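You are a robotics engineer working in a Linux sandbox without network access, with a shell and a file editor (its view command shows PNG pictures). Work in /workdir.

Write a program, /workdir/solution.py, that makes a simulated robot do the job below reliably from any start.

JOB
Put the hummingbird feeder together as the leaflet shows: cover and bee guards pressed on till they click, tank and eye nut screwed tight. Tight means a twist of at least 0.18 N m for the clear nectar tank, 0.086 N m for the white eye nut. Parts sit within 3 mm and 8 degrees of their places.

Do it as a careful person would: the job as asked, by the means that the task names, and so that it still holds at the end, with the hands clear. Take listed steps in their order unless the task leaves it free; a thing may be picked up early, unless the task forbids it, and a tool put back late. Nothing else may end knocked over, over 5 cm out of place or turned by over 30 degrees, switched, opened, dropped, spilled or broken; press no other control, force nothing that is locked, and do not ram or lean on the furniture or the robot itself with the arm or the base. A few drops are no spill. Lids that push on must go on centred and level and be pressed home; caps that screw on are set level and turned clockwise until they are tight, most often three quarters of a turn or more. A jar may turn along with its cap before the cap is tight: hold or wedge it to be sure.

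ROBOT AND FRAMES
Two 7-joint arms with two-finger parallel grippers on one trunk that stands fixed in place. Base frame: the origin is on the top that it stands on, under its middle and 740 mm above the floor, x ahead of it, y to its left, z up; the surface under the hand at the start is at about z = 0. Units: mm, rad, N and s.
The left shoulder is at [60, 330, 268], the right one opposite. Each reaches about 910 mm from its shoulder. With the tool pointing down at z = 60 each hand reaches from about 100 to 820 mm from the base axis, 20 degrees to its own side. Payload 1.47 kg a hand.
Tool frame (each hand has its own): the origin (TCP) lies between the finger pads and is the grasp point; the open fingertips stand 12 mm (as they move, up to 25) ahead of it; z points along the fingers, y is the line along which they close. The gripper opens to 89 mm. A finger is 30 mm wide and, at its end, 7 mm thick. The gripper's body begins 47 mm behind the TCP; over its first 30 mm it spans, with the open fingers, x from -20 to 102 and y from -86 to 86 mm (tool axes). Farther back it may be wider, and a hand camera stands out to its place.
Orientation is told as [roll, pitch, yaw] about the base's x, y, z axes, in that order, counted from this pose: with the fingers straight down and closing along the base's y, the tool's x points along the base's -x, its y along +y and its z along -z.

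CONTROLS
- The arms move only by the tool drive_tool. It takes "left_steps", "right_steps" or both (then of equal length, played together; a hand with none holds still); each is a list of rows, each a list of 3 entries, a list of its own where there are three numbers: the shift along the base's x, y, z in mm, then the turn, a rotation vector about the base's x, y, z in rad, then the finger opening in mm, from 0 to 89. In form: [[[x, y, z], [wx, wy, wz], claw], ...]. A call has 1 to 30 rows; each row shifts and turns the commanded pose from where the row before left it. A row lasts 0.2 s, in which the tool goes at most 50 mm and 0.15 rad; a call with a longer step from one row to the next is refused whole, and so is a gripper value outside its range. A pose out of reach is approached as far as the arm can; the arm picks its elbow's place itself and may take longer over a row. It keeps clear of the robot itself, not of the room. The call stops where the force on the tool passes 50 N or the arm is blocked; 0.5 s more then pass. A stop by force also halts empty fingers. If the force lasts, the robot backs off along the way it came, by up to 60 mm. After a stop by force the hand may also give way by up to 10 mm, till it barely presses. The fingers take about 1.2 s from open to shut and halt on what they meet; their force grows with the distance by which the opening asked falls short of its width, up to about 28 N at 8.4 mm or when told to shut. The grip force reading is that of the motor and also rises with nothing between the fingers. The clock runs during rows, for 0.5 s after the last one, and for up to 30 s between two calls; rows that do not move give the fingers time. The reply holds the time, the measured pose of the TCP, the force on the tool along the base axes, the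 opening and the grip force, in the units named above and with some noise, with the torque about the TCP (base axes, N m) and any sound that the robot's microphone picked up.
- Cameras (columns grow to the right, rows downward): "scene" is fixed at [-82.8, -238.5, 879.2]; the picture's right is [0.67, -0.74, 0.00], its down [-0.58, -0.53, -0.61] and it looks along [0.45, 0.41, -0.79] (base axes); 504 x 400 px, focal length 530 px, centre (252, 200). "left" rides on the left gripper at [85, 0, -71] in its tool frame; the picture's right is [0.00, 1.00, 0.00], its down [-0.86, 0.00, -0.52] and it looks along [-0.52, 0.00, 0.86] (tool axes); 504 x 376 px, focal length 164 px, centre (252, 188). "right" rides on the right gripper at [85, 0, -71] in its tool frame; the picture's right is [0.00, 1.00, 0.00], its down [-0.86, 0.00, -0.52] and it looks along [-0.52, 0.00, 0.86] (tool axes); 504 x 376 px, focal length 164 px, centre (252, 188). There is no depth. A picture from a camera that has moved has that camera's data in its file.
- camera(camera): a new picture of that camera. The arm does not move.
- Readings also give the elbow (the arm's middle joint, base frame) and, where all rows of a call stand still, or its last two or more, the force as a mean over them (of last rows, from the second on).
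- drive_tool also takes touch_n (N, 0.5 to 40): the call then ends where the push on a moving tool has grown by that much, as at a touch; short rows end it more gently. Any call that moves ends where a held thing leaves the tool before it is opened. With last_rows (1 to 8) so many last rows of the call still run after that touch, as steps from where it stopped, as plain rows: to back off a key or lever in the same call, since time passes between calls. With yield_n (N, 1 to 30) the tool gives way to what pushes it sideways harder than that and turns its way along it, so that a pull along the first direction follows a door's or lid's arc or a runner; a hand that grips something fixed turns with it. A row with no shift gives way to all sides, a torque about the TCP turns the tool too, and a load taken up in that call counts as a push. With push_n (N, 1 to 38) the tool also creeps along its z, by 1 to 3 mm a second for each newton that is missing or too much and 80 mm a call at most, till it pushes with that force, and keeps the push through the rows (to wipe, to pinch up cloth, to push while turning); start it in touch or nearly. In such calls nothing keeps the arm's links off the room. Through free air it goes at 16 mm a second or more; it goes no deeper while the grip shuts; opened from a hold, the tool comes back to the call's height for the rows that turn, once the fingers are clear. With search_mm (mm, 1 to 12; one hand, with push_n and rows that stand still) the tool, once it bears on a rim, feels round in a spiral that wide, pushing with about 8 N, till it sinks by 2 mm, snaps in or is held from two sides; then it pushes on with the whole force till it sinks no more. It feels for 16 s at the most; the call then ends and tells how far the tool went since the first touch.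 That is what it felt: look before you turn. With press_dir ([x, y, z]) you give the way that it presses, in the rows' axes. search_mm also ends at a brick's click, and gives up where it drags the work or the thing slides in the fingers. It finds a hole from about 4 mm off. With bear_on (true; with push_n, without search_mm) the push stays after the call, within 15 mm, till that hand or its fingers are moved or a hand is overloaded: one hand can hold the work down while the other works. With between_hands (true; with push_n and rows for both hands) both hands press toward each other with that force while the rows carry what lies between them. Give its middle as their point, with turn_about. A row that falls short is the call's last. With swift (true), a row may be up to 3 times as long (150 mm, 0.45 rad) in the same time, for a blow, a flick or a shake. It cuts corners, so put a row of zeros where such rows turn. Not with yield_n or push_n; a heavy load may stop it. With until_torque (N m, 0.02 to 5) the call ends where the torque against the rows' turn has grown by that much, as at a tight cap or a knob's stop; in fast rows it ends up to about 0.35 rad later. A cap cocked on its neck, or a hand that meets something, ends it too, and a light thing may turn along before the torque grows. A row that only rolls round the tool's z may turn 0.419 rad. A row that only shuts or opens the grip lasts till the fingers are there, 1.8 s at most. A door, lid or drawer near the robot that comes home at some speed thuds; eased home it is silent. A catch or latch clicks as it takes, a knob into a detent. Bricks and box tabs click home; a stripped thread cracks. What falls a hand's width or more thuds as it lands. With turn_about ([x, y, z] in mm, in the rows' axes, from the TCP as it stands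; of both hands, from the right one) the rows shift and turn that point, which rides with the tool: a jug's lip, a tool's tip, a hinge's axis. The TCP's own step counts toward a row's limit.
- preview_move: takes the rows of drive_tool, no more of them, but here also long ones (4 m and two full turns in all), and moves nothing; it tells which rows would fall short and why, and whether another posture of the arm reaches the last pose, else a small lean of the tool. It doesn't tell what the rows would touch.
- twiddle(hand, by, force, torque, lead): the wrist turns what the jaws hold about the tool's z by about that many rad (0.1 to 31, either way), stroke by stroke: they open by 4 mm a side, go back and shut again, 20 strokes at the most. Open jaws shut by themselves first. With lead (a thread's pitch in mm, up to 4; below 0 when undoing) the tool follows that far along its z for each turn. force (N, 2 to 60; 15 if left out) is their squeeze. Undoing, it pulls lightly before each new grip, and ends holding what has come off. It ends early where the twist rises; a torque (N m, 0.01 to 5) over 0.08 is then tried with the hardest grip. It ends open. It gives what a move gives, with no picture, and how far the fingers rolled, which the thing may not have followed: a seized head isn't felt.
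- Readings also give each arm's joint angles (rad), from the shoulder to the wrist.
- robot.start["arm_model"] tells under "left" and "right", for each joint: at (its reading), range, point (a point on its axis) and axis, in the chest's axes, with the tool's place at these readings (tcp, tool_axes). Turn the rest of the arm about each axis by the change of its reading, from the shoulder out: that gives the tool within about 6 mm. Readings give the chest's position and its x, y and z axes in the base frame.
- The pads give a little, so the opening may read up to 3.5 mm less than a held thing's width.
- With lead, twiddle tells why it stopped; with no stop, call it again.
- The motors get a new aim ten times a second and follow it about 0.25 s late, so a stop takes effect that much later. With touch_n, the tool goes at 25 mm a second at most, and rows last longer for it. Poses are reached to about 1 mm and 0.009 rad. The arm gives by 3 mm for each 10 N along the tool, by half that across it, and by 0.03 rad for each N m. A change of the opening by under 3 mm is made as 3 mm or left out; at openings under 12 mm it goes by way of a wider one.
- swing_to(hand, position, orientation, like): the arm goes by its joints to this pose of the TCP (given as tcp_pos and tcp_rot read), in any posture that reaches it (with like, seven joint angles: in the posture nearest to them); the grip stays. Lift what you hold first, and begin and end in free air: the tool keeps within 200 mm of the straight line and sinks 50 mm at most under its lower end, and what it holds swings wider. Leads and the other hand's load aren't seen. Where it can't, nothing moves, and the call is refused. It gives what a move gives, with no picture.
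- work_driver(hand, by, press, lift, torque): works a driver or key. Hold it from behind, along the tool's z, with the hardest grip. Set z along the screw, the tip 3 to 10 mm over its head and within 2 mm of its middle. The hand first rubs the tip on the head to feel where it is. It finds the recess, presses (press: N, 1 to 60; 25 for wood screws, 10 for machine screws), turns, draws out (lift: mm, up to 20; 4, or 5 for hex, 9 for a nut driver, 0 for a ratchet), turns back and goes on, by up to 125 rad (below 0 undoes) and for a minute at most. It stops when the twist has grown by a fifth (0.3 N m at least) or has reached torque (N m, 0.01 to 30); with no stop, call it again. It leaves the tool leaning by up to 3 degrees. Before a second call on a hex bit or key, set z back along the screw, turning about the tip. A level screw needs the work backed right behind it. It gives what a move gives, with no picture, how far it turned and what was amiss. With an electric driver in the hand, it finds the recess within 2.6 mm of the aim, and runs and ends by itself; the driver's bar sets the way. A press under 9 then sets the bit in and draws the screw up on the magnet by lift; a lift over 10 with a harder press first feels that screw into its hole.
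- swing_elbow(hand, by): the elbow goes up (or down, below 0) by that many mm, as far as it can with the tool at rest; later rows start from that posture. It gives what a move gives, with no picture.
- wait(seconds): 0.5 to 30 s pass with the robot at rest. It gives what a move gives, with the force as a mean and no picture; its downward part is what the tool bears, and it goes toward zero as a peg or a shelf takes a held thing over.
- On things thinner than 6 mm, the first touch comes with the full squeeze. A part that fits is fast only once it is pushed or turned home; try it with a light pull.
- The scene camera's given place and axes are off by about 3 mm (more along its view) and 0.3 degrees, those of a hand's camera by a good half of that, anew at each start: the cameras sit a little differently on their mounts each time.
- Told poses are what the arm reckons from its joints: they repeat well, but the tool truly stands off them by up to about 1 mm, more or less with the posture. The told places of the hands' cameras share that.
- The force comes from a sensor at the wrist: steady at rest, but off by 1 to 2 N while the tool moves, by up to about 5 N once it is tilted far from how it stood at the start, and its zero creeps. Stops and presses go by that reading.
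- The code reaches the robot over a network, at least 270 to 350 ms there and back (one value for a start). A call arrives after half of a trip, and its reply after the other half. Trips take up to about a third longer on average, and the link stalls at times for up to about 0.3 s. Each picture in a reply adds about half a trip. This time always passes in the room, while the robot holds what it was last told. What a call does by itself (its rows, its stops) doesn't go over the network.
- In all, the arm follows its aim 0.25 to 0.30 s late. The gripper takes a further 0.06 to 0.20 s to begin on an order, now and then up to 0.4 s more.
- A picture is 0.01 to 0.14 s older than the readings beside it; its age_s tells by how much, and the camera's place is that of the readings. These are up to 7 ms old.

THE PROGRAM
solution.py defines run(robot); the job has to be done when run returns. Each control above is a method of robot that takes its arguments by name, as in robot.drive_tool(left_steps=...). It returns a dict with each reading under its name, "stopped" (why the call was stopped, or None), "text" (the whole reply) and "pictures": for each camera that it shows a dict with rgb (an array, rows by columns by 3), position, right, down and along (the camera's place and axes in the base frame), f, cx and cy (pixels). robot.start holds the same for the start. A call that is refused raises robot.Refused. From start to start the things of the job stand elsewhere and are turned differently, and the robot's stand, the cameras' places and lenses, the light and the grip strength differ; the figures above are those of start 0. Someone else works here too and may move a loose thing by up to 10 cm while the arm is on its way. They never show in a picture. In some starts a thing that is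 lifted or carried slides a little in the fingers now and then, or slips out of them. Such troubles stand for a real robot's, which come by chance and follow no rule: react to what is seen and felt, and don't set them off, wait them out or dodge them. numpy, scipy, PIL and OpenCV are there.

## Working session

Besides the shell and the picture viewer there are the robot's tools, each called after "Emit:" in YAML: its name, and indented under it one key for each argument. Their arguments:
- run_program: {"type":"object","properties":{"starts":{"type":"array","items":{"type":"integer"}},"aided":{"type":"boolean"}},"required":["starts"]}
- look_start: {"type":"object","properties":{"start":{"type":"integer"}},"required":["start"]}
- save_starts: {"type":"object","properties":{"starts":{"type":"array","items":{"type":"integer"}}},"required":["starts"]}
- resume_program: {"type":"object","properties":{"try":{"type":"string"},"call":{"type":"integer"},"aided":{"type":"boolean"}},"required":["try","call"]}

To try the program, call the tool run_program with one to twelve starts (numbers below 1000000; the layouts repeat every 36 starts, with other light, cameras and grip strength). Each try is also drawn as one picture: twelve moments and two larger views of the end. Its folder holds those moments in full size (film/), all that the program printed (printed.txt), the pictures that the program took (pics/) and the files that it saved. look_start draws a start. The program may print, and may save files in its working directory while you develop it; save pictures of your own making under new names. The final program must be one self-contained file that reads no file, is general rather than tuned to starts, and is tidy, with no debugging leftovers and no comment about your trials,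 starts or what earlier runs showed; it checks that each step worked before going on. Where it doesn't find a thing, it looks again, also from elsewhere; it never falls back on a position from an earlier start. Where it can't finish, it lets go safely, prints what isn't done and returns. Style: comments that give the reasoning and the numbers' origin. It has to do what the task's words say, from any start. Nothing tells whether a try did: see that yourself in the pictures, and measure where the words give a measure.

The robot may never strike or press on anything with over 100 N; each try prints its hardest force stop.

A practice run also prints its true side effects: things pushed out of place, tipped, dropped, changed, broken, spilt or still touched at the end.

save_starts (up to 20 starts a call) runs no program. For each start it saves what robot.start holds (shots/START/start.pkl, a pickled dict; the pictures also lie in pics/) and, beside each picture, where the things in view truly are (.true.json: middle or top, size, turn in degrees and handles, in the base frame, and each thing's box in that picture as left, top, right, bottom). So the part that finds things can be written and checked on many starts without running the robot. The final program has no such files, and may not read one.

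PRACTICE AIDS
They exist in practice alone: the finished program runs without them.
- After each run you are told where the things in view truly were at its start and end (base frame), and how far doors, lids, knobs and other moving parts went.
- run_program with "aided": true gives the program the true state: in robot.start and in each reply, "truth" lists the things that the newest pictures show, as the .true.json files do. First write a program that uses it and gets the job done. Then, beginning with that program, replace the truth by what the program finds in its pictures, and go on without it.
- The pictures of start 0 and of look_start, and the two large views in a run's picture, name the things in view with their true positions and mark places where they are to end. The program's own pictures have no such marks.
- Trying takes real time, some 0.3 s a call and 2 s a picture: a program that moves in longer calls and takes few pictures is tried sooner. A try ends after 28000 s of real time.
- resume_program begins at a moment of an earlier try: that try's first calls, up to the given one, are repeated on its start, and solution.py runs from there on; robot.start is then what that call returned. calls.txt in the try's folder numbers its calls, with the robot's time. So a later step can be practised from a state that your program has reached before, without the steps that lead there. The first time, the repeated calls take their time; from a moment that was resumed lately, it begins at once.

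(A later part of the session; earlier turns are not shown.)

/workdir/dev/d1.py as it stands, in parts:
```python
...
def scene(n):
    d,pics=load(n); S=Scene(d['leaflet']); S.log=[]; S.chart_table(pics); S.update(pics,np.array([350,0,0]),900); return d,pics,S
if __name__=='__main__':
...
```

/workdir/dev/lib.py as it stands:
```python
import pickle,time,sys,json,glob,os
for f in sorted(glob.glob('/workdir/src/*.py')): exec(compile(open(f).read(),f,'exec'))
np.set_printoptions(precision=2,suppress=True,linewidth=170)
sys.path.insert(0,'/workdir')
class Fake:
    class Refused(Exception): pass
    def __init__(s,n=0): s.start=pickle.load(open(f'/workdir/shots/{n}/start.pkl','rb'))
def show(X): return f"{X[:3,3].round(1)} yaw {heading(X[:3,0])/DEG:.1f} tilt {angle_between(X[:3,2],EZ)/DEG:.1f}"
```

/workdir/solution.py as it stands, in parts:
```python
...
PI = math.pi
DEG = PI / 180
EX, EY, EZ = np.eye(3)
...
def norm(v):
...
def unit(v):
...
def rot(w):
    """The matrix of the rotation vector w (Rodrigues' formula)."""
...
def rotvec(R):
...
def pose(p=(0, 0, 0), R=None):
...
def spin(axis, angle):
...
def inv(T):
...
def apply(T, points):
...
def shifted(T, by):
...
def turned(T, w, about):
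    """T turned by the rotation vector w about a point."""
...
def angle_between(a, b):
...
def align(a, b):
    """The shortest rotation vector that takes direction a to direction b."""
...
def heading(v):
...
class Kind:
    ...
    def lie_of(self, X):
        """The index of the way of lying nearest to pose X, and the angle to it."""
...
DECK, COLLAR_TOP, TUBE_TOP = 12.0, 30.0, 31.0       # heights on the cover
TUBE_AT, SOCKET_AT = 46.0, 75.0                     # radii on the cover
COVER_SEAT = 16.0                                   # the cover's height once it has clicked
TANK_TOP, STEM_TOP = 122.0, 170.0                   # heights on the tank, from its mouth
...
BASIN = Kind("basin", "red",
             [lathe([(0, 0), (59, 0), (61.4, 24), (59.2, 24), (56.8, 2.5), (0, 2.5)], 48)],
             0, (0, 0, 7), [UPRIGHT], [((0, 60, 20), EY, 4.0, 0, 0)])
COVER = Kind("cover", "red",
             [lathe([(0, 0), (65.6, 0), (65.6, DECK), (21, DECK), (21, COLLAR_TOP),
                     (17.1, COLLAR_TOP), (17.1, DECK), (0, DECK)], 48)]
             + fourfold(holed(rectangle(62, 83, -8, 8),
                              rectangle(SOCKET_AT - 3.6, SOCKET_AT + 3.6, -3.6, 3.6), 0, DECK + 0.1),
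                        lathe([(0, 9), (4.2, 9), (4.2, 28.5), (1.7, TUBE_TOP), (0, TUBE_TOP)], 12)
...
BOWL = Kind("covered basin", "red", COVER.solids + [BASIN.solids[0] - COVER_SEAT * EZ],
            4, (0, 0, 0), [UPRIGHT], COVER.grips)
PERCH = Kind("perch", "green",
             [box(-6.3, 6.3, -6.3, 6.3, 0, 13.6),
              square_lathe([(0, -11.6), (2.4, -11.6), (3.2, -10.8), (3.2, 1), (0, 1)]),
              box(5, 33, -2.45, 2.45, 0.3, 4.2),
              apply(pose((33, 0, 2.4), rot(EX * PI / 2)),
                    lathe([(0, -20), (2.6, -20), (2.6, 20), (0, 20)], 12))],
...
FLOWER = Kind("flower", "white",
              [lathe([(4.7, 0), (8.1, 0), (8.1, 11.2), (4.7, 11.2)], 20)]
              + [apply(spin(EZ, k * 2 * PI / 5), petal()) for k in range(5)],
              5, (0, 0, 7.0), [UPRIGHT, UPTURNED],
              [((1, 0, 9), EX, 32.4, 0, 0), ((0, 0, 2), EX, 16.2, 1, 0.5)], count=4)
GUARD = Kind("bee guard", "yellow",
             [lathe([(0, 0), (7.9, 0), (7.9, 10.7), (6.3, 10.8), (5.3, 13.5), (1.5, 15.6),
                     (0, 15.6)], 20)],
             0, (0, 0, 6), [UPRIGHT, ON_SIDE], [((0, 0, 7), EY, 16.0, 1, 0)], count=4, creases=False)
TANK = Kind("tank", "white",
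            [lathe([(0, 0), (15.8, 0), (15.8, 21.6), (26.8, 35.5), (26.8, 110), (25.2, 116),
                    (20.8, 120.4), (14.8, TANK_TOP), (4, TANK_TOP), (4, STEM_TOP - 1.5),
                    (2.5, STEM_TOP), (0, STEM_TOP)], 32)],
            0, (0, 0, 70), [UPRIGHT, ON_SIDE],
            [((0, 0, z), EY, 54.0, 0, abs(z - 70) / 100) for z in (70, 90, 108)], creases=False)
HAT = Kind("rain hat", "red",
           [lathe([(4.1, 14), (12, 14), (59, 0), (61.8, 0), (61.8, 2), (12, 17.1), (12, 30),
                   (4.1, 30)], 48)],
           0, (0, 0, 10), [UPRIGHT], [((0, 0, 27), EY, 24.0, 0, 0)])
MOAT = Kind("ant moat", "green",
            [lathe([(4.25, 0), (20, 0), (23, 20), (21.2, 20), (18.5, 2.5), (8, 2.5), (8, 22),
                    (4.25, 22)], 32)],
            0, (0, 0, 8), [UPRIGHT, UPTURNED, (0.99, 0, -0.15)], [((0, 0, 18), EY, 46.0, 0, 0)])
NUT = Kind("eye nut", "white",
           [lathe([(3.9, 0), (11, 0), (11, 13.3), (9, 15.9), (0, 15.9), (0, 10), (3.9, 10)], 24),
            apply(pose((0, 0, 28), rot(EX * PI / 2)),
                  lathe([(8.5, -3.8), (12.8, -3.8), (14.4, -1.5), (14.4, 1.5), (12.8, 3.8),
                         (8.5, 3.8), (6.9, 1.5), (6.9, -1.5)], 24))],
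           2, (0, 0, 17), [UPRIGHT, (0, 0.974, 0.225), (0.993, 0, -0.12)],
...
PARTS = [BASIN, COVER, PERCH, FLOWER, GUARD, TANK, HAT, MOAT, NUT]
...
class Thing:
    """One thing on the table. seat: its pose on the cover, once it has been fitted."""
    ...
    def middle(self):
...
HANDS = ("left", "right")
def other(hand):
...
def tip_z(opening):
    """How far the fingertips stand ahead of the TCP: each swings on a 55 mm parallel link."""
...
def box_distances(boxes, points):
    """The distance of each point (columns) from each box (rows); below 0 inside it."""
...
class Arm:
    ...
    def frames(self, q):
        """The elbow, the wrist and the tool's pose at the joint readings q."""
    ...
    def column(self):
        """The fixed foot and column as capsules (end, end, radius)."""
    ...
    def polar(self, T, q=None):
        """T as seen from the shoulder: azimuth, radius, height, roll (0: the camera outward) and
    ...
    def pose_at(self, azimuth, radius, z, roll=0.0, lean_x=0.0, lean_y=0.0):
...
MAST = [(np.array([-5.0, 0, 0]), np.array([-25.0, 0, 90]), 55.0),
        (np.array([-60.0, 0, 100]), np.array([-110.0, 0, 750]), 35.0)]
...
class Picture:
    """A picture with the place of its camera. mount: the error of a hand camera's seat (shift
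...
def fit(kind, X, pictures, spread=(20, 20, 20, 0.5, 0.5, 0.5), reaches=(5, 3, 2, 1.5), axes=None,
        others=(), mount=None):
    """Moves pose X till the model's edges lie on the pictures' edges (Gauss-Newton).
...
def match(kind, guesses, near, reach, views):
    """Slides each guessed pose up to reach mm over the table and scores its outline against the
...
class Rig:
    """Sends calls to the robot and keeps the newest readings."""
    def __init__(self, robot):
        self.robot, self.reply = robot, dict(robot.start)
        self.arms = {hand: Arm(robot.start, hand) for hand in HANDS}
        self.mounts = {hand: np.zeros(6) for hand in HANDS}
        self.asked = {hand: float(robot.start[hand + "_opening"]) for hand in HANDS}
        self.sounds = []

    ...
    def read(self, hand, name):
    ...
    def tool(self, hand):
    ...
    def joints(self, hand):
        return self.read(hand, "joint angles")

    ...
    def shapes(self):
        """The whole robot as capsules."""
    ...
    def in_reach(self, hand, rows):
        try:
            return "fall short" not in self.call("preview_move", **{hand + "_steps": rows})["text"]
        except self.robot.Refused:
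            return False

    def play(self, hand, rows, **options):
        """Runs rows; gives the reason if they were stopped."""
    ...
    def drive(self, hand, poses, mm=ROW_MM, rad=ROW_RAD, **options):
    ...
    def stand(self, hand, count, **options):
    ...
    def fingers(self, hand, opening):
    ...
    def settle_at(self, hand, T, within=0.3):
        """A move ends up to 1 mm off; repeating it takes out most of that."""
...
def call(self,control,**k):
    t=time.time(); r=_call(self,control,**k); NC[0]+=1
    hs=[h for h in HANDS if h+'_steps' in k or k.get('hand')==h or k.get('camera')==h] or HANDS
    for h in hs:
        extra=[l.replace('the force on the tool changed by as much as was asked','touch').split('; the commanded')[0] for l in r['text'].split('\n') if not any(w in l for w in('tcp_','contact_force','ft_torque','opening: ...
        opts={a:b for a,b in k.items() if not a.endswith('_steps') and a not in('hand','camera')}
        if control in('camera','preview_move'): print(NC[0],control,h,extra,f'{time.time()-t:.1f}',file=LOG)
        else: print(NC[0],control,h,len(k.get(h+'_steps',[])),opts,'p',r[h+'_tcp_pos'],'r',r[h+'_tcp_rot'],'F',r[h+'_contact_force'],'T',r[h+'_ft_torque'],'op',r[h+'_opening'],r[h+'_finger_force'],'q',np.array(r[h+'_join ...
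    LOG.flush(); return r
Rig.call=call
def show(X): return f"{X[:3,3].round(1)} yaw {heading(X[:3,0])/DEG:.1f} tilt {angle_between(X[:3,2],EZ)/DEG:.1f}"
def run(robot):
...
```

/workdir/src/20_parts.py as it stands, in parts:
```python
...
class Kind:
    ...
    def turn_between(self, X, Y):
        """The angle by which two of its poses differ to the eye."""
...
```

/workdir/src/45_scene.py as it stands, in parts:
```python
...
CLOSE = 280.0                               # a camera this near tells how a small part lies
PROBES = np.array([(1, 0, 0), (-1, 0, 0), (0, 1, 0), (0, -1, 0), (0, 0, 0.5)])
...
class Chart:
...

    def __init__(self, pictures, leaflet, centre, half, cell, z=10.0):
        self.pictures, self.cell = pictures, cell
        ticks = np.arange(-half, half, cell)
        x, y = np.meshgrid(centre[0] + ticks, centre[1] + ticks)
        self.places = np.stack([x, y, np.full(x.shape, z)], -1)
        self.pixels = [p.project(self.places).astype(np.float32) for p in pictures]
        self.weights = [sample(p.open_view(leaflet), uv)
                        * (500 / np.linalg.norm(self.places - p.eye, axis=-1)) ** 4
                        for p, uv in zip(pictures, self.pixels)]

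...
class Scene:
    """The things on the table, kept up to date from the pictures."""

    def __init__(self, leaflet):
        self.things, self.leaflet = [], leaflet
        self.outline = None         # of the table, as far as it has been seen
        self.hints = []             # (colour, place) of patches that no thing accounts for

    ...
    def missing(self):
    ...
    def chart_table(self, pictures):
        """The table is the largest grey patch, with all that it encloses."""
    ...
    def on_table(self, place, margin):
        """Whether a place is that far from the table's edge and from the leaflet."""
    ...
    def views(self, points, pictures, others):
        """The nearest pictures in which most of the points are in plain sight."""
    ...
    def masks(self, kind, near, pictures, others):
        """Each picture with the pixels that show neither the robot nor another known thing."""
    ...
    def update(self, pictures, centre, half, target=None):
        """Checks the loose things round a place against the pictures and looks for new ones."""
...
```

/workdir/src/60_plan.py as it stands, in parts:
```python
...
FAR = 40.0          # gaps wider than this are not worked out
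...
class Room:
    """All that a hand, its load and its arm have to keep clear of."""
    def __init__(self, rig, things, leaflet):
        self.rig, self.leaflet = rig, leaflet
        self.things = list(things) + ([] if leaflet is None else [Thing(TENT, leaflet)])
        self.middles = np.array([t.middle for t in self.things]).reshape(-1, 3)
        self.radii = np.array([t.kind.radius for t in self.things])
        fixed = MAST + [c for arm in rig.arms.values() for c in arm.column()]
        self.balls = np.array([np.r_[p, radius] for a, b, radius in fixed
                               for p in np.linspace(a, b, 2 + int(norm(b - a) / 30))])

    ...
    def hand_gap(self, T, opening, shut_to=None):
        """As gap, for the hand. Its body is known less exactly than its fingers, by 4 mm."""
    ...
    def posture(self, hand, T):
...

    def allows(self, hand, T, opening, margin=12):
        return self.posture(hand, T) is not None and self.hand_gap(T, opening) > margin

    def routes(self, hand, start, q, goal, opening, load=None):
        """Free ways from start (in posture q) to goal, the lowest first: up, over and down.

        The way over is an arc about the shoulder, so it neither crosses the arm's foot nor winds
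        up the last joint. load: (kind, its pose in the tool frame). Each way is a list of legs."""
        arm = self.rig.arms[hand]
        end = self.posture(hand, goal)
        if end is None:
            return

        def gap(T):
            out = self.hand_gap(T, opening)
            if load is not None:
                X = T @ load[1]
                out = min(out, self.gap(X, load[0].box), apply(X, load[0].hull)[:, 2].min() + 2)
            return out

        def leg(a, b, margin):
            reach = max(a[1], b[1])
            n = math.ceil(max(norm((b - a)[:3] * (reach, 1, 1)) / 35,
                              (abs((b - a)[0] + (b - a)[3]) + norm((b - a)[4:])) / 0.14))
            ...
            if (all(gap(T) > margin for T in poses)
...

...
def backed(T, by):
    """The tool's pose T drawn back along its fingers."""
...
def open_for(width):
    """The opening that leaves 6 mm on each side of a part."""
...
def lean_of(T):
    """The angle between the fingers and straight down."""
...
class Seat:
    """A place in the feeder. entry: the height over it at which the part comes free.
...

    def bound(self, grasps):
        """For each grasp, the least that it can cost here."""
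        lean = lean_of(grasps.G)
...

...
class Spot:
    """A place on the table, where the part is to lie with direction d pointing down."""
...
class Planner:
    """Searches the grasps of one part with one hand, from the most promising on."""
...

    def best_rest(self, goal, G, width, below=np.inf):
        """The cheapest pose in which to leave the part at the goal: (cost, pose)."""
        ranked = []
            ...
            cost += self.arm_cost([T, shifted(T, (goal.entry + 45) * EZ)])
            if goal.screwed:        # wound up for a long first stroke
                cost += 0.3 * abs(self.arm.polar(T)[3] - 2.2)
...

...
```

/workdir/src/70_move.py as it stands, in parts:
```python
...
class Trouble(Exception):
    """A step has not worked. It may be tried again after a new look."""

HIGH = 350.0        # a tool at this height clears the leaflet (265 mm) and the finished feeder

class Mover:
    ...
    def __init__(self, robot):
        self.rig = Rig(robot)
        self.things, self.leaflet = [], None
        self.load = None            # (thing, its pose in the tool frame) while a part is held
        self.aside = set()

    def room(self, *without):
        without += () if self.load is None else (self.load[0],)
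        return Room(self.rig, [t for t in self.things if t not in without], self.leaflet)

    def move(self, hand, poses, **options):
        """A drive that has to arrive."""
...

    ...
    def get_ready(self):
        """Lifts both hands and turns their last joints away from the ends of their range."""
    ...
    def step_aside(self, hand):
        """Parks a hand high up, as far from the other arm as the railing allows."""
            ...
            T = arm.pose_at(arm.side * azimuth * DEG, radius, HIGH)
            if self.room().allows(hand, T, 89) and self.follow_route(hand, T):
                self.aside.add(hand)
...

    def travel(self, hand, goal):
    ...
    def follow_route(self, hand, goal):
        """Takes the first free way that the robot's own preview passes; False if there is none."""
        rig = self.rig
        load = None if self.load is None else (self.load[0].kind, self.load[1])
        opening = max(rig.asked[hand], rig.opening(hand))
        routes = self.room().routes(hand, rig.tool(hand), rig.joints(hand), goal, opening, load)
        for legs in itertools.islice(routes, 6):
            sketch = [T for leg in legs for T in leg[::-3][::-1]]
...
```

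```bash
cd /workdir && python3 - <<'E'
p='/workdir/src/70_move.py'; s=open(p).read()
s=s.replace('''        self.rig = Rig(robot)
        self.things, self.leaflet = [], None
        self.load = None            # (thing, its pose in the tool frame) while a part is held
        self.aside = set()

    def room(self, *without):
        without += () if self.load is None else (self.load[0],)
        return Room(self.rig, [t for t in self.things if t not in without], self.leaflet)
''','''        self.rig, self.scene = Rig(robot), Scene()
        self.load = None            # the Load while a part is held
        self.aside = set()

    def room(self, without=None):
        return Room(self.rig, [t for t in self.scene.things if t is not without], self.scene.leaflet)
''')
s=s.replace('''HIGH = 350.0 ''','''class Load:
    """A part in a hand. G: the tool's pose in the part's frame."""

    def __init__(self, hand, kind, G, width):
        self.hand, self.kind, self.G, self.width = hand, kind, G, width


HIGH = 350.0 ''')
s=s.replace('''        load = None if self.load is None else (self.load[0].kind, self.load[1])
        opening = max(rig.asked[hand], rig.opening(hand))
        routes = self.room().routes(hand, rig.tool(hand), rig.joints(hand), goal, opening, load)
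''','''        routes = self.room().routes(hand, rig.tool(hand), rig.joints(hand), goal, *self.state(hand))
''')
s=s.replace('''    def move(self, hand''','''    def state(self, hand):
        """The opening that the fingers have or are going to, and the hand's load."""
        load = self.load if self.load is not None and self.load.hand == hand else None
        return max(self.rig.asked[hand], self.rig.opening(hand)), load

    def move(self, hand''')
s=s.replace("if self.room().allows(hand, T, 89) and self.follow_route(hand, T):","if self.room().allows(hand, T, *self.state(hand)) and self.follow_route(hand, T):")
open(p,'w').write(s)

p='/workdir/src/60_plan.py'; s=open(p).read()
s=s.replace('''    def allows(self, hand, T, opening, margin=12):
        return self.posture(hand, T) is not None and self.hand_gap(T, opening) > margin
''','''    def laden_gap(self, T, opening, load):
        """As hand_gap, for a hand with what it holds (load may be None)."""
        gap = self.hand_gap(T, opening)
        if load is None:
            return gap
        X = T @ inv(load.G)
        return min(gap, self.gap(X, load.kind.box), apply(X, load.kind.hull)[:, 2].min() + 2)

    def allows(self, hand, T, opening, load=None):
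        return self.posture(hand, T) is not None and self.laden_gap(T, opening, load) > 12
''')
a=s.index("        def gap(T):\n"); b=s.index("        def leg(a, b, margin)")
s=s[:a]+'''        def gap(T):
            return self.laden_gap(T, opening, load)

'''+s[b:]
s=s.replace("up the last joint. load: (kind, its pose in the tool frame). Each way is a list of legs.","up the last joint. Each way is a list of legs.")
s=s.replace('''        fixed = MAST + [c for arm in rig.arms.values() for c in arm.column()]
''','''        fixed = MAST + [c for arm in rig.arms.values()
                        for c in arm.column() + [(arm.shoulder, arm.shoulder, 85.0)]]
''')
open(p,'w').write(s)

p='/workdir/src/45_scene.py'; s=open(p).read()
s=s.replace('''    def __init__(self, leaflet):
        self.things, self.leaflet = [], leaflet
''','''    def __init__(self):
        self.things, self.leaflet = [], None
        self.log = []
''')
open(p,'w').write(s)
E
sed -i "s/S=Scene(d\['leaflet'\])/S=Scene(); S.leaflet=d['leaflet']/" dev/d1.py
cat > src/75_look.py <<'E'


# ======================================================================================
# Looking
# ======================================================================================

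# Azimuth from the shoulder (degrees, toward the arm's own side), radius and outward lean. The
# upright views cover the table up to the arm's foot, the leaning ones all that it can reach.
SURVEY = ((55, 380, 0), (55, 540, 0.5), (5, 540, 0.5), (5, 380, 0), (-45, 380, 0), (-45, 540, 0.5))
TABLE_MIDDLE = np.array([350.0, 0, 0])


class Watcher(Mover):
    """Takes the hand cameras to where they see what is needed."""

    def __init__(self, robot):
        super().__init__(robot)
        self.feeder = None          # the covered basin, once the cover is on
        self.calibrated = set()

    def picture(self, hand):
        picture = self.rig.picture(hand)
        load = self.state(hand)[1]
        if load is not None:
            self.check_load(load, picture)
            picture.own.append((load.kind.mesh, picture.tool @ inv(load.G)))
        return picture

    def check_load(self, load, picture):
        """Sees whether the part has slid or pivoted between the pads, and follows it if so."""
        T, kind = picture.tool, load.kind
        if self.rig.opening(load.hand) < load.width - 5:
            raise Trouble(f"the {kind.name} has slipped out")
        X = T @ inv(load.G)
        Y, found = fit(kind, X, [picture], (1.5, 0.3, 3, 0.01, 0.1, 0.02), (4, 2, 1.5), T[:3, :3])
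        self.note("held", kind.name, T[:3, :3].T @ (apply(Y, kind.middle) - apply(X, kind.middle)),
                  T[:3, :3].T @ rotvec(Y @ inv(X)) / DEG, round(found, 2))

    def note(self, *words):
        pass

    def find_leaflet(self):
        rig, shots = self.rig, self.rig.robot.start["pictures"]
        pictures = [Picture(shots[h], rig.shapes(), rig.tool(h), rig.opening(h), rig.mounts[h]) for h in HANDS]
        self.scene.leaflet = find_leaflet(pictures + [Picture(shots["scene"], rig.shapes())])

    def survey(self, turn=0.0):
        """Looks the whole table over with both hands, then closer wherever a patch is in doubt."""
        scene, pictures = self.scene, []
        for hand in HANDS:
            arm = self.rig.arms[hand]
            self.rig.asked[hand] = 89.0
            for azimuth, radius, lean in SURVEY:
                for z, less in itertools.product((300, HIGH), (0, 70, 140)):
                    T = arm.pose_at(arm.side * azimuth * DEG + turn, radius - less, z, 0, 0, -lean)
                    if self.room().allows(hand, T, 89):
                        if self.visit(hand, T):
                            pictures.append(self.picture(hand))
                        break
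        if scene.leaflet is None:
            scene.leaflet = find_leaflet(pictures)
        scene.chart_table(pictures)
        scene.update(pictures, TABLE_MIDDLE, 900)
        for colour, near in list(scene.hints):
            if any(kind.colour == colour for kind in scene.missing()):
                self.look_round(near)

    def visit(self, hand, T):
        """As travel, but gives False where there is no way."""
        self.step_aside(other(hand))
        self.aside.discard(hand)
        return self.follow_route(hand, T)

    def viewpoints(self, hand, near, clear, like=None):
        """Pairs of tool poses from which the camera sees a place from two sides, the TCP at least
        `clear` away from it. The first is nearly over it. The second has it between the fingers,
        if possible with the tool turned like the pose given."""
        room, arm, (opening, load) = self.room(), self.rig.arms[hand], self.state(hand)
        azimuth = heading(near - arm.shoulder)
        turns = [arm.pose_at(azimuth, 0, 0, roll, 0, lean)[:3, :3]
                 for lean in (0, -0.4, 0.4, -0.8, 0.8) for roll in (0, 1.5, -1.5, 2.6, -2.6)]
        ways = [] if like is None else [(more, like[:3, :3]) for more in (0, 25, 60)]
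        for more, R in ways + list(itertools.product((0, 60, 130, 230), turns)):
            T = backed(pose(near, R), clear + more)
            flat = rot(align(R[:, 2], -EZ)) @ R
            offsets = [(-85, 0), (-60, 60), (-60, -60), (0, 75), (0, -75)]
            if load is not None and load.kind.radius > 35:     # a wide load hides what is under it
                T, offsets = shifted(T, flat @ (-95, 0, 0)), [(0, 70), (0, -70)]
            if room.allows(hand, T, opening, load):
                for x, y in offsets:
                    U = shifted(T, flat @ (x, y, 0))
                    if room.allows(hand, U, opening, load):
                        yield U, T
                        break

    def look(self, hand, near, size, clear, like=None, past=()):
        """Two or more close pictures that show a place of that size; past: things that may hide it."""
        pictures, others = [], [t for t in self.scene.things if t not in past]
        if self.state(hand)[1] is None:
            self.rig.asked[hand] = 89.0
        for pair in itertools.islice(self.viewpoints(hand, near, clear, like), 6):
            pictures += [self.picture(hand) for T in pair if self.visit(hand, T)]
            if len(self.scene.views(near + 0.5 * size * PROBES, pictures, others)) > 1:
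                return pictures
        raise Trouble(f"the {hand} hand can't get a view")

    def look_round(self, near):
        """Brings what is known round a place up to date, with whichever hand gets there."""
        for hand in sorted(HANDS, key=lambda h: abs(norm(near - self.rig.arms[h].shoulder) - 520)):
            try:
                self.scene.update(self.look(hand, near * (1, 1, 0) + 10 * EZ, 20, 130), near, 220)
                return
            except Trouble:
                continue

    def inspect(self, hand, thing, like=None):
        """Measures a loose thing from close by; False if it is no longer there."""
        top = apply(thing.X, thing.kind.hull)[:, 2].max()
        clear = max(top - thing.middle[2] + 55, 1.3 * thing.kind.radius)
        pictures = self.look(hand, thing.middle, thing.kind.radius, clear, like, [thing])
        self.scene.update(pictures, thing.middle, 180, thing)
        return thing in self.scene.things

    def calibrate(self, hand, thing):
        """A camera sits up to 3 mm off its told place. That error turns with the hand while the
        basin stays, so pictures from all round it tell the two apart."""
        arm, pictures = self.rig.arms[hand], []
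        self.rig.asked[hand] = 89.0
        near = thing.middle
        top = max(apply(t.X, t.kind.hull)[:, 2].max() for t in self.feeder_parts() + [thing])
        for roll, back in ((-2.4, 0), (-1.2, 75), (0, 0), (1.2, 75), (2.4, 0)):
            for z in top + np.array([80, 130, 200]):
                T = pose((near[0], near[1], z), arm.pose_at(heading(near - arm.shoulder), 0, 0, roll)[:3, :3])
                T = T @ pose((-back, 0, 0))
                if self.room().allows(hand, T, 89):
                    if self.visit(hand, T):
                        pictures.append(self.picture(hand))
                    break
        others = [t for t in self.scene.things if t is not thing]
        mount = self.rig.mounts[hand]
        X, found = fit(thing.kind, thing.X, pictures, (5, 5, 0.7, 0.004, 0.004, 0.1), others=others)
        if len(pictures) < 3 or found < 0.4:
            raise Trouble(f"the {hand} camera could not be calibrated")
        X, found = fit(thing.kind, X, pictures, (5, 5, 0.3, 0.004, 0.004, 0.1), (3, 2, 1.5), None, others, mount)
        self.note("mount", hand, mount * (1, 1, 1, 1000, 1000, 1000), found, len(pictures))
        self.calibrated.add(hand)

    def feeder_parts(self):
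        return [t for t in self.scene.things if t.seat is not None or t is self.feeder]

    def set_feeder(self, X):
        self.feeder.X = X
        for thing in self.scene.things:
            if thing.seat is not None:
                thing.X = X @ thing.seat

    def measure_feeder(self, pictures):
        """Finds the feeder again, since pushing drags it. Once the hat hides the cover, the hat
        stands in for it. Gives whether it was found."""
        scene, parts = self.scene, self.feeder_parts()
        mark = next((t for t in parts if t.kind is HAT), self.feeder)
        others = [t for t in scene.things if t is not mark and (t not in parts or mark is self.feeder)]
        spread = (4, 4, 1.0, 0.003, 0.003, 0.1) if mark is self.feeder else (4, 4, 2, 0.03, 0.03, 0.001)
        X, found = fit(mark.kind, mark.X, pictures, spread, others=others)
        self.note("feeder", mark.kind.name, X, found)
        if found < 0.65:
            near = mark.middle
            guesses = [turned(mark.X, a * EZ, near) for a in np.arange(-45, 45, 6 if mark.kind.fold else 90) * DEG * bool(mark.kind.fold)]
            loose = [t for t in others if t not in parts]
            for _, Y in match(mark.kind, guesses, near, 120, scene.masks(mark.kind, near, pictures, loose))[:3]:
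                shift = Y @ inv(mark.X)
                moved = [Thing(t.kind, shift @ t.X) for t in others if t in parts]
                Y, better = fit(mark.kind, Y, pictures, spread, others=loose + moved)
                if better > found:
                    X, found = Y, better
            self.note("feeder again", X, found)
        if found < 0.5:
            return False
        if mark is self.feeder:
            self.set_feeder(X)
        else:
            self.set_feeder(shifted(self.feeder.X, (X - mark.X)[:3, 3] * (1, 1, 0)))
        return True
E
cat > src/80_job.py <<'E'


# ======================================================================================
# The job
# ======================================================================================

class Step:
    """One picture of the leaflet. seats: the part's poses on the cover. entry, lean: see Seat.
    clicks: it has to be pressed home. torque (N m), push (N): how it is screwed tight."""

    def __init__(self, kind, seats, entry, lean=25 * DEG, clicks=False, torque=0.0, push=0.0):
        self.kind, self.seats, self.entry, self.lean = kind, seats, entry, lean
        self.clicks, self.torque, self.push = clicks, torque, push


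def four_seats(radius, z):
    return [spin(EZ, k * PI / 2) @ pose((radius, 0, z)) for k in range(4)]


# Heights are those at which the parts came to rest. The torques are 1.5 times those asked for.
# The feeder turns on the table at about 16 mm times the push, which sets the pushes.
STEPS = [Step(COVER, [np.eye(4)], 10, clicks=True),
         Step(PERCH, four_seats(SOCKET_AT, DECK), 13, 32 * DEG),
         Step(FLOWER, four_seats(TUBE_AT, DECK), 20),
         Step(GUARD, four_seats(TUBE_AT, DECK + 11.2), 9, clicks=True),
         Step(TANK, [pose(DECK * EZ)], 20, torque=0.27, push=20),
         Step(HAT, [pose((DECK + TANK_TOP - 14) * EZ)], 50),
         Step(MOAT, [pose((DECK + TANK_TOP + 16) * EZ)], 33),
         Step(NUT, [pose((DECK + TANK_TOP + 38) * EZ)], 12, torque=0.13, push=12)]

# The finished feeder's outline from above, perches included.
FOOTPRINT = np.concatenate([COVER.cloud] + [apply(S, PERCH.cloud) for S in STEPS[1].seats])[:, :2]
FOOTPRINT = FOOTPRINT[np.linalg.norm(FOOTPRINT, axis=1) > 64]
FOOTPRINT = FOOTPRINT[np.unique(np.round(FOOTPRINT / 3), axis=0, return_index=True)[1]]


def beside_feeder(thing, X):
    """How far, seen from above, a thing lies from the finished feeder with its cover at X."""
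    cloud = apply(inv(X) @ thing.X, thing.kind.cloud)[:, :2]
    cloud = cloud[np.linalg.norm(cloud, axis=1) < 150]
    return float(np.linalg.norm(cloud[:, None] - FOOTPRINT, axis=2).min()) if len(cloud) else FAR


class Builder(Watcher):
    """Puts the feeder together."""

    def __init__(self, robot):
        super().__init__(robot)
        self.barred = []        # tool poses at which a grip has failed
        self.yaw = 0.0          # that the cover is to get

    # ---- What to do next -------------------------------------------------------------

    def base(self):
        """The basin, with or without its cover."""
        return self.feeder or self.find(BASIN)[0]

    def cover_pose(self):
        if self.feeder is not None:
            return self.feeder.X
        return pose(self.base().X[:3, 3] + COVER_SEAT * EZ, rot(EZ * self.yaw))

    def find(self, kind):
        """The loose parts of a kind, the best seen first; looks the table over if none is known."""
        for turn in (0.0, 0.35, -0.35):
            if self.scene.loose(kind):
                break
            self.survey(turn)
        if not self.scene.loose(kind):
            raise Trouble(f"no {kind.name} is to be found")
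        return sorted(self.scene.loose(kind), key=lambda t: -t.rating)

    def free_seats(self, step):
        if step.kind is COVER:
            return [] if self.feeder else step.seats
        taken = [t.seat for t in self.feeder_parts() if t.kind is step.kind]
        return [S for S in step.seats if all(norm((S - T)[:3, 3]) > 10 for T in taken)]

    def seats(self, step):
        X = self.cover_pose()
        return [Seat(step.kind, X @ S, step.entry, step.lean, step.torque > 0) for S in self.free_seats(step)]

    def spots(self, kind, hand, count=3):
        """Free places on the table that this hand reaches, as does a hand that reaches the feeder."""
        scene, arms, feeder = self.scene, self.rig.arms, self.base().middle
        x, y = (a.ravel() for a in np.meshgrid(np.arange(100, 800, 20.0), np.arange(-800, 800, 20.0)))
        places = np.c_[x, y, 0 * x]
        size = kind.radius if kind is not TANK else 30
        free = np.linalg.norm(places - feeder * (1, 1, 0), axis=1) - 130
        for thing in scene.things:
            free = np.minimum(free, box_distances(thing.kind.box, apply(inv(thing.X), places))[0])

        def strain(h, points):
            return np.maximum(np.abs(np.linalg.norm((points - arms[h].shoulder)[..., :2], axis=-1) - 450) - 100, 0)

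        fitter = min(HANDS, key=lambda h: strain(h, feeder))
        cost = (np.maximum(size + 90 - free, 0) + 0.5 * (strain(hand, places) + strain(fitter, places))
                + 0.05 * np.linalg.norm(places - feeder, axis=1))
        out = []
        for k in np.argsort(cost):
            if len(out) == count:
                break
            if (free[k] > size + 15 and scene.on_table(places[k], size + 70)
                    and all(norm(places[k] - p) > 70 for p in out)):
                out.append(places[k])
        return out

    def plan(self, thing, goals_for, hands=HANDS):
        """The cheapest plan of either hand; goals_for(hand) gives the goals."""
        room, best = self.room(thing), None
        for hand in hands:
            goals = goals_for(hand)
            plan = goals and Planner(room, hand, thing.kind).plan(thing.X, goals, self.barred)
            if plan:
                plan.cost += 0.2 * (hand in self.aside) + 0.3 * (hand not in self.calibrated)
                best = plan if best is None or plan.cost < best.cost else best
        return best

    def plan_aside(self, thing, hands=HANDS):
        """A plan to a free place, lying as it is best fitted from, or else a step toward that."""
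        kind = thing.kind
        now = kind.lie_of(thing.X)[0]
        lies = sorted(range(len(kind.lies)), key=lambda k: (k > 0, k == now, -kind.lies[k] @ kind.lies[0]))
        for k in lies:
            plan = self.plan(thing, lambda h: [Spot(kind, kind.lies[k], xy) for xy in self.spots(kind, h)], hands)
            if plan:
                return plan
        return None

    def plan_for(self, thing, step):
        plan = step and self.plan(thing, lambda hand: self.seats(step))
        return plan or self.plan_aside(thing)

    # ---- Taking and letting go -------------------------------------------------------

    def fetch(self, kind, step, among=None):
        """Takes a part of that kind, for the step's seats if it can be, else for a free place."""
        thing, looked = None, None
        for _ in range(8):
            things = [thing] if thing in self.scene.things else among or self.find(kind)
            if kind.count > 1:      # those nearest to the feeder would be in the way later
                things = sorted(things, key=lambda t: norm(t.middle - self.base().middle))
            plans = ((t, self.plan_for(t, step)) for t in things[:kind.count])
            thing, plan = next(((t, p) for t, p in plans if p), (things[0], None))
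            self.note("plan", kind.name, thing.X, plan)
            if plan is None:
                if thing.range < CLOSE and looked is not None:
                    break
                self.look_round(thing.middle)
                looked = (None, thing.middle)
            elif isinstance(plan.goal, Seat) and plan.hand not in self.calibrated:
                self.calibrate(plan.hand, self.base())
            elif looked is not None and looked[0] == plan.hand and norm(looked[1] - thing.middle) < 25:
                self.take(thing, plan)
                return plan
            else:
                looked = (plan.hand, thing.middle)
                if not self.inspect(plan.hand, thing, plan.pick) and among:
                    return None
        raise Trouble(f"there is no way to take the {kind.name}")

    def stand_off(self, kind, G, width):
        """How far back along its fingers the hand is free of a part that it holds at G."""
        nearest = apply(inv(G), kind.hull)[:, 2].min()
        return float(np.clip(tip_z(open_for(width)) - nearest + 6, 12, 45))

    def take(self, thing, plan):
        rig, hand, kind = self.rig, plan.hand, thing.kind
        rig.fingers(hand, open_for(plan.width))
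        before = backed(plan.pick, self.stand_off(kind, plan.G, plan.width))
        self.travel(hand, before)
        rig.settle_at(hand, before)
        thing.range = np.inf        # from here on it may have been disturbed
        stopped = rig.drive(hand, [plan.pick], mm=4, touch_n=5)
        if not stopped:
            rig.settle_at(hand, plan.pick, 0.6)
            rig.fingers(hand, 0)
        if stopped or not -4 < rig.opening(hand) - plan.width < 2:
            self.barred.append(plan.pick)
            rig.fingers(hand, open_for(plan.width))
            rig.drive(hand, [before])
            raise Trouble(f"the grip on the {kind.name} failed")
        # The pads centre the part and square it up; what is left of the hand's error stays.
        off = (inv(plan.pick) @ rig.tool(hand))[:3, 3]
        self.load = Load(hand, kind, plan.G @ pose(off * (1, 0, 1)), plan.width)
        self.scene.things.remove(thing)
        self.move(hand, [shifted(rig.tool(hand), 30 * EZ)], mm=15)

    def let_go(self):
        """Opens the fingers a little and draws them back; gives the part as it was left."""
        rig, load, self.load = self.rig, self.load, None
        thing = Thing(load.kind, rig.tool(load.hand) @ inv(load.G))
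        self.scene.things.append(thing)
        rig.fingers(load.hand, open_for(load.width))
        back = backed(rig.tool(load.hand), self.stand_off(load.kind, load.G, load.width))
        rig.drive(load.hand, [back], mm=15)
        return thing

    def lower(self, T, below):
        """Sinks till it touches, at most so far below pose T; gives the height over T."""
        rig, hand = self.rig, self.load.hand
        at = rig.tool(hand)
        stopped = rig.drive(hand, [shifted(at, (T[2, 3] - below - at[2, 3]) * EZ)], mm=1.5, touch_n=3)
        if stopped and "force on the tool changed" not in stopped:
            raise Trouble(f"setting the {self.load.kind.name} down was stopped ({stopped})")
        return rig.tool(hand)[2, 3] - T[2, 3]

    def bring_over(self, T, height):
        above = shifted(T, height * EZ)
        self.travel(self.load.hand, above)
        self.rig.settle_at(self.load.hand, above)

    def rest_for(self, goals, like):
        """The best pose for the load at one of the goals; of equals, the one most like a pose."""
        load = self.load
        planner = Planner(self.room(), load.hand, load.kind)
        rests = [planner.best_rest(goal, load.G, load.width, like=like) + (goal,) for goal in goals]
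        cost, rest, goal = min(rests, key=lambda r: r[0], default=(np.inf, None, None))
        return rest, goal

    def put_down(self, plan=None):
        load, kind = self.load, self.load.kind
        for _ in range(3):
            if plan is None:
                d = kind.lies[max(range(len(kind.lies)), key=lambda k: (k == 0) - Spot(kind, kind.lies[k], (0, 0)).lean(load.G))]
                rest, goal = self.rest_for([Spot(kind, d, xy) for xy in self.spots(kind, load.hand, 6)], None)
            else:
                rest, goal, plan = plan.rest, plan.goal, None
            if rest is None:
                break
            near, T = apply(rest, kind.middle), rest @ load.G
            pictures = self.look(load.hand, near * (1, 1, 0), 20, T[2, 3] + 60, T)
            self.scene.update(pictures, near, 150)
            rest, goal = self.rest_for([goal], rest)
            if rest is not None and self.room().gap(rest, kind.box) > 5:
                drop = apply(rest, kind.hull)[:, 2].min()
                self.bring_over(rest @ load.G, 10)
                self.lower(rest @ load.G, 0 if drop > 0.2 else 5)
                return self.let_go()
        raise Trouble(f"there is no place for the {kind.name}")

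    # ---- Fitting ---------------------------------------------------------------------

    def measure_base(self, hand, like, clear):
        """Looks at the feeder again, and follows it if it has been moved."""
        for _ in range(3):
            base = self.base()
            parts = self.feeder_parts() or [base]
            mark = next((t for t in parts if t.kind is HAT), base)
            near = mark.middle
            pictures = self.look(hand, near, mark.kind.radius, clear(near), like, parts)
            if self.feeder is None:
                self.scene.update(pictures, near, 200, base)
                found = bool(self.scene.loose(BASIN))
            else:
                found = self.measure_feeder(pictures)
            if found and norm((self.base().middle - near)[:2]) < 25:
                return pictures
        raise Trouble("the feeder is not to be found")

    def fit_on(self, step, plan):
        """Takes the load to its seat and makes it fast."""
        rig, load, hand, kind = self.rig, self.load, plan.hand, step.kind
        rest = plan.rest
        for _ in range(3):
            before = self.cover_pose()
            T = rest @ load.G
            self.measure_base(hand, T, lambda near: T[2, 3] - near[2] + step.entry + 35)
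            rest, seat = self.rest_for(self.seats(step), self.cover_pose() @ inv(before) @ rest)
            if rest is None:
                break
            T = rest @ load.G
            self.bring_over(T, step.entry + 6)
            if self.slide_in(step, T):
                place = inv(self.cover_pose()) @ rest
                if step.torque:
                    self.screw(step, T)
                elif step.clicks:
                    self.press(T)
                self.check_seat(hand, step, self.let_go(), place)
                return
            self.move(hand, [shifted(rig.tool(hand), (T[2, 3] + step.entry + 10 - rig.tool(hand)[2, 3]) * EZ)], mm=5)
        self.put_down()

    def slide_in(self, step, T):
        """Lowers the load into its seat, feeling for the hole if it bears on the rim."""
        proud = {COVER: 7, GUARD: 8, TANK: 12.5, NUT: 9}.get(step.kind, 3.5)
        height = self.lower(T, 6)
        self.note("touch", step.kind.name, height)
        if height > proud:
            self.rig.stand(self.load.hand, 3, push_n=9, search_mm=3, press_dir=[0, 0, -1])
            height = self.rig.tool(self.load.hand)[2, 3] - T[2, 3]
            if height > proud:
                self.rig.drive(self.load.hand, [shifted(self.rig.tool(self.load.hand), 2 * EZ)])
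                height = self.lower(T, 6)
            self.note("after search", height)
        return height <= proud

    def press(self, T):
        rig, hand = self.rig, self.load.hand
        heard = len(rig.sounds)
        for push in (15, 22, 30, 38):
            rig.stand(hand, 5, push_n=push, press_dir=[0, 0, -1])
            self.note("press", push, rig.tool(hand)[2, 3] - T[2, 3], rig.sounds[heard:])
            if any("snap" in s or "click" in s for s in rig.sounds[heard:]):
                rig.drive(hand, [shifted(rig.tool(hand), 0.5 * EZ)])
                return
        raise Trouble(f"the {self.load.kind.name} did not click")

    def screw(self, step, T):
        rig, load, hand = self.rig, self.load, self.load.hand
        arm = rig.arms[hand]

        def room_to_turn():
            return arm.polar(rig.tool(hand), rig.joints(hand))[3] + 2.6

        def twist():
            return rig.read(hand, "ft_torque")[2] - zero

        def turn(angle, count, **options):
            return rig.play(hand, [[[0, 0, 0], [0, 0, -angle], 0]] * count, **options)

        def regrip():
            angle = PI if load.kind.fold else 1.5 * PI
            opening, at = open_for(load.width), rig.tool(hand)
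            rig.fingers(hand, opening)
            rig.play(hand, [[[0, 0, 8], [0, 0, 0], opening]] + [[[0, 0, 0], [0, 0, angle / 12], opening]] * 12)
            rig.settle_at(hand, shifted(turned(at, angle * EZ, at[:3, 3]), 1.5 * EZ))
            rig.fingers(hand, 0)

        zero = 0.0
        for _ in range(10):
            stopped = turn(0.1, int(room_to_turn() / 0.1), push_n=8, until_torque=0.4 * step.torque)
            self.note("stroke", rig.tool(hand)[2, 3] - T[2, 3], twist(), stopped)
            if stopped:
                break
            regrip()
        if room_to_turn() < 0.8:
            regrip()
        for _ in range(12):
            turn(0.02, 3, push_n=step.push)
            self.note("tighten", rig.tool(hand)[2, 3] - T[2, 3], twist())
            if twist() > step.torque:
                return
        raise Trouble(f"the {load.kind.name} did not get tight")

    def check_seat(self, hand, step, thing, place):
        """Looks whether the part sits where it should; if not, it counts as loose again."""
        scene, kind = self.scene, step.kind
        if kind is COVER:
            scene.things.remove(self.base())
            thing.kind, self.feeder = BOWL, thing
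            thing.X = self.level_pose(thing.X)
        else:
            thing.seat = place
            thing.X = self.feeder.X @ place
        top = max(apply(t.X, t.kind.hull)[:, 2].max() for t in self.feeder_parts())
        pictures = self.measure_base(hand, self.rig.tool(hand), lambda near: top - near[2] + 55)
        if kind is not COVER:
            others = [t for t in scene.things if t is not thing]
            X, found = fit(kind, thing.X, pictures, (2, 2, 4, 0.1, 0.1, 0.2), (4, 2, 1.5), others=others)
            self.note("seated", kind.name, (X - thing.X)[:3, 3], kind.turn_between(X, thing.X) / DEG, found)

    def level_pose(self, X):
        return pose((X[0, 3], X[1, 3], COVER_SEAT), rot(EZ * heading(X[:3, 0])))

    def make_room(self):
        """Turns the cover so that the feeder keeps clear of all else, and moves the parts that
        would still end up under it."""
        for _ in range(6):
            base = self.base()
            things = [t for t in self.scene.things if t is not base and t.kind is not COVER]

            def gaps(yaw):
                X = pose(base.X[:3, 3], rot(EZ * yaw))
                return np.array([beside_feeder(t, X) for t in things])

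            weights = np.array([1 if t.kind in PARTS else 3 for t in things])
            self.yaw = min(np.arange(0, 90, 5) * DEG, key=lambda yaw: weights @ np.maximum(25 - gaps(yaw), 0) ** 2)
            close = [t for t, gap in zip(things, gaps(self.yaw)) if gap < 10 and t.kind in PARTS]
            if not close:
                return
            plan = self.fetch(close[0].kind, None, close[:1])
            if plan:
                self.put_down(plan)

    def advance(self, step):
        """One try at bringing one part of the step nearer to its seat."""
        if step.kind is COVER:
            self.make_room()
        plan = self.fetch(step.kind, step)
        if isinstance(plan.goal, Seat):
            self.fit_on(step, plan)
        else:
            self.put_down(plan)

    def build(self):
        self.find_leaflet()
        self.get_ready()
        self.survey()
        for step in STEPS:
            for _ in range(4 * len(step.seats)):
                if self.free_seats(step):
                    self.advance(step)
E
python3 - <<'E'
p='/workdir/src/60_plan.py'; s=open(p).read()
s=s.replace('''    def best_rest(self, goal, G, width, below=np.inf):
        """The cheapest pose in which to leave the part at the goal: (cost, pose)."""''','''    def best_rest(self, goal, G, width, below=np.inf, like=None):
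        """The cheapest pose in which to leave the part at the goal: (cost, pose). It costs a
        little to differ from the pose like."""''')
s=s.replace('''            if goal.screwed:        # wound''','''            if like is not None:
                cost += 0.5 * norm(rotvec(inv(like) @ X)) + 0.01 * norm((X - like)[:3, 3])
            if goal.screwed:        # wound''')
s=s.replace('''    def bound(self, grasps):
        lean = np.arccos''','''    def lean(self, G):
        """How far a hand that holds the part at G has to lean for it to lie so."""
        return math.acos(min(1.0, (self.downs @ G[:3, 2]).max()))

    def bound(self, grasps):
        lean = np.arccos''')
open(p,'w').write(s)
E
cat > dev/log.py <<'E'


import time, pickle, traceback
np.set_printoptions(precision=2,suppress=True,linewidth=170)
def swivel(arm,q):
    e,w,T=arm.frames(q); d=unit(w-arm.shoulder); up=unit(EZ-d*d[2]); v=e-arm.shoulder; v=v-d*(v@d)
    return math.atan2(v@np.cross(d,up),v@up)
LOG=open('log.txt','w'); NOTES=open('notes.txt','w'); NC=[0]; T0=time.time(); REC=open('record.pkl','wb')
def pack(r):
    r=dict(r); r['pictures']={k:dict(v,rgb=cv2.imencode('.png',np.asarray(v['rgb']))[1]) for k,v in (r.get('pictures') or {}).items()}; return r
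_call=Rig.call
def call(self,control,**k):
    t=time.time()
    if NC[0]==0: pickle.dump(pack(self.robot.start),REC)
    try: raw=getattr(self.robot,control)(**k)
    except self.robot.Refused as e:
        NC[0]+=1; pickle.dump((control,str(e)),REC); print(NC[0],control,'REFUSED',e,file=LOG); raise
    pickle.dump((control,pack(raw)),REC); REC.flush()
    class Once:
        def __getattr__(s,n): return lambda **k: raw
    robot,self.robot=self.robot,Once()
    try: r=_call(self,control,**k)
    finally: self.robot=robot
    NC[0]+=1
    hs=[h for h in HANDS if h+'_steps' in k or k.get('hand')==h or k.get('camera')==h] or HANDS
    for h in hs:
        extra=[l.replace('the force on the tool changed by as much as was asked','touch').split('; the commanded')[0][:200] for l in r['text'].split('\n') if not any(w in l for w in('tcp_','contact_force','ft_torque','opening:','finger_force','joint angles','_elbow','chest','clock','mean force','joints allow'))]
        opts={a:b for a,b in k.items() if not a.endswith('_steps') and a not in('hand','camera','press_dir')}
        if control in('camera','preview_move'): print(NC[0],control[:3],h[0],[e for e in extra if e not in('taken','every row is in reach')] or '',file=LOG)
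        else: print(NC[0],control[:3],h[0],len(k.get(h+'_steps',[])),opts or '','p',r[h+'_tcp_pos'],'r',np.array(r[h+'_tcp_rot']),'F',r[h+'_contact_force'],'Tz',r[h+'_ft_torque'][2],'op',r[h+'_opening'],'sw',round(swivel(self.arms[h],r[h+'_joint angles'])/DEG),'q7',r[h+'_joint angles'][6],extra or '',file=LOG)
    LOG.flush(); return r
Rig.call=call
def show(X): return f"{X[:3,3].round(1)} yaw {heading(X[:3,0])/DEG:.1f} tilt {angle_between(X[:3,2],EZ)/DEG:.1f}"
def fmt(w):
    if isinstance(w,np.ndarray) and w.shape==(4,4): return show(w)
    if isinstance(w,Plan): return f"{w.hand} {type(w.goal).__name__} cost {w.cost:.2f} w {w.width} lean {lean_of(w.pick)/DEG:.0f}>{lean_of(w.rest@w.G)/DEG:.0f} to {w.rest[:3,3].round()}"
    if isinstance(w,(float,np.floating)): return f"{w:.2f}"
    return str(w)
def note(self,*words):
    for f in (NOTES,LOG): print(f'#{NC[0]} {time.time()-T0:.0f}s',*map(fmt,words),file=f); f.flush()
Watcher.note=note
def spy(cls,name,after):
    f=getattr(cls,name)
    def g(self,*a,**k):
        r=f(self,*a,**k); after(self,r,*a); return r
    setattr(cls,name,g)
spy(Watcher,'survey',lambda s,r,*a:note(s,'survey',[k.name for k in s.scene.missing()],' '.join(f"{t.kind.name.split()[-1][:3]}{t.kind.lie_of(t.X)[0]}:{t.rating:.2f}" for t in s.scene.things if t.kind is not BOWL)))
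spy(Watcher,'inspect',lambda s,r,h,t,*a:note(s,'inspect',t.kind.name,r,t.X,getattr(t,'marks',''),len(s.scene.things)))
_T=Trouble.__init__
def _ti(self,*a): _T(self,*a); note(None,'TROUBLE',*a)
Trouble.__init__=_ti
E
cat > dev/r1.py <<'E'
def run(robot):
    b=Builder(robot)
    try: b.build()
    except Exception: traceback.print_exc(file=LOG); LOG.flush(); print(traceback.format_exc()[-600:])
E
cat > dev/replay.py <<'E'
# python3 dev/replay.py RUN_DIR [stop_call] : replays recorded replies through the present src; leaves b (Builder)
import os,sys,pickle,glob,cv2
sys.path.insert(0,'/workdir')
RUN=os.path.abspath(sys.argv[1]); STOP=int(sys.argv[2]) if len(sys.argv)>2 else 10**9
os.makedirs('/tmp/rp',exist_ok=True); os.chdir('/tmp/rp')
for f in sorted(glob.glob('/workdir/src/*.py'))+['/workdir/dev/log.py']: exec(compile(open(f).read(),f,'exec'))
class End(BaseException): pass
def unpack(r):
    r=dict(r); r['pictures']={k:dict(v,rgb=cv2.imdecode(v['rgb'],1)) for k,v in r['pictures'].items()}; return r
class Replay:
    class Refused(Exception): pass
    def __init__(s): s.f=open(RUN+'/record.pkl','rb'); s.start=unpack(pickle.load(s.f)); s.n=0
    def __getattr__(s,name):
        def f(**k):
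            if s.n>=STOP: raise End('stop')
            try: c,r=pickle.load(s.f)
            except EOFError: raise End('eof')
            s.n+=1
            if c!=name: raise End(f'diverged at {s.n}: {name} vs {c}')
            if isinstance(r,str): raise s.Refused(r)
            return unpack(r)
        return f
b=Builder(Replay())
try: b.build()
except End as e: print('replay ended:',e); TB=sys.exc_info()[2]
except Exception: traceback.print_exc(); TB=sys.exc_info()[2]
os.chdir('/workdir')
E
cat > mk.sh <<'E'
#!/bin/sh
cd /workdir && cat src/*.py dev/log.py dev/r1.py > solution.py && python3 -m py_compile solution.py
E
chmod +x mk.sh && ./mk.sh
```

```text
(no output)
```

Emit:
run_program:
  starts: [0]

```text
start 0: the program ran to its end; ended at 116 s after 71 calls; force stops 0; side effects: none; picture: runs/019_start0/film.png
truly, at the start (base frame, mm): feeder basin middle [456.0, 264.0, 12.0], turned -98.0 degrees; green perch middle [55.0, 174.0, 8.0], turned -32.0 degrees; white feeder flower middle [473.0, 60.0, 6.0], turned 11.0 degrees; green perch middle [206.0, 243.0, 8.0], turned 144.0 degrees; white feeder flower middle [557.0, -33.0, 6.0], turned 31.0 degrees; green perch middle [362.0, 53.0, 8.0], turned -136.0 degrees; white feeder flower middle [427.0, -98.0, 6.0], turned 12.0 degrees; green perch middle [352.0, 195.0, 8.0], turned 27.0 degrees; white feeder flower middle [362.0, -103.0, 6.0], turned -8.0 degrees; red rain hat middle [375.0, 494.0, 15.0], turned -174.0 degrees; green ant moat middle [497.0, 514.0, 11.0], turned 164.0 degrees; feeder cover middle [178.0, 534.0, 16.0], turned 60.0 degrees; yellow bee guard middle [503.0, -26.0, 8.0], turned -118.0 degrees; yellow bee guard middle [423.0, -26.0, 8.0], turned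 19.0 degrees; yellow bee guard middle [319.0, -52.0, 8.0], turned 162.0 degrees; yellow bee guard middle [457.0, -160.0, 8.0], turned 108.0 degrees
truly, at the end (base frame, mm): feeder basin middle [456.0, 264.0, 12.0], turned -98.0 degrees; green perch middle [55.0, 174.0, 8.0], turned -32.0 degrees; white feeder flower middle [473.0, 60.0, 6.0], turned 11.0 degrees; green perch middle [206.0, 243.0, 8.0], turned 144.0 degrees; white feeder flower middle [557.0, -33.0, 6.0], turned 31.0 degrees; green perch middle [362.0, 53.0, 8.0], turned -136.0 degrees; white feeder flower middle [427.0, -98.0, 6.0], turned 12.0 degrees; green perch middle [352.0, 195.0, 8.0], turned 27.0 degrees; white feeder flower middle [362.0, -103.0, 6.0], turned -8.0 degrees; red rain hat middle [375.0, 494.0, 15.0], turned -174.0 degrees; green ant moat middle [497.0, 514.0, 11.0], turned 164.0 degrees; feeder cover middle [178.0, 534.0, 16.0], turned 60.0 degrees; yellow bee guard middle [503.0, -26.0, 8.0], turned -118.0 degrees; yellow bee guard middle [423.0, -26.0, 8.0], turned 19.0 degrees; yellow bee guard middle [319.0, -52.0, 8.0], turned 162.0 degrees; yellow bee guard middle [457.0, -160.0, 8.0], turned 108.0 degrees
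Traceback (most recent call last):
  File "solution.py", line 2317, in run
    try: b.build()
         ~~~~~~~^^
  File "solution.py", line 2263, in build
    self.advance(step)
    ~~~~~~~~~~~~^^^^^^
  File "solution.py", line 2250, in advance
    plan = self.fetch(step.kind, step)
  File "solution.py", line 2011, in fetch
    self.calibrate(plan.hand, self.base())
    ~~~~~~~~~~~~~~^^^^^^^^^^^^^^^^^^^^^^^^
  File "solution.py", line 1819, in calibrate
    raise Trouble(f"the {hand} camera could not be calibrated")
<run_path>.Trouble: the left camera could not be calibrated
```

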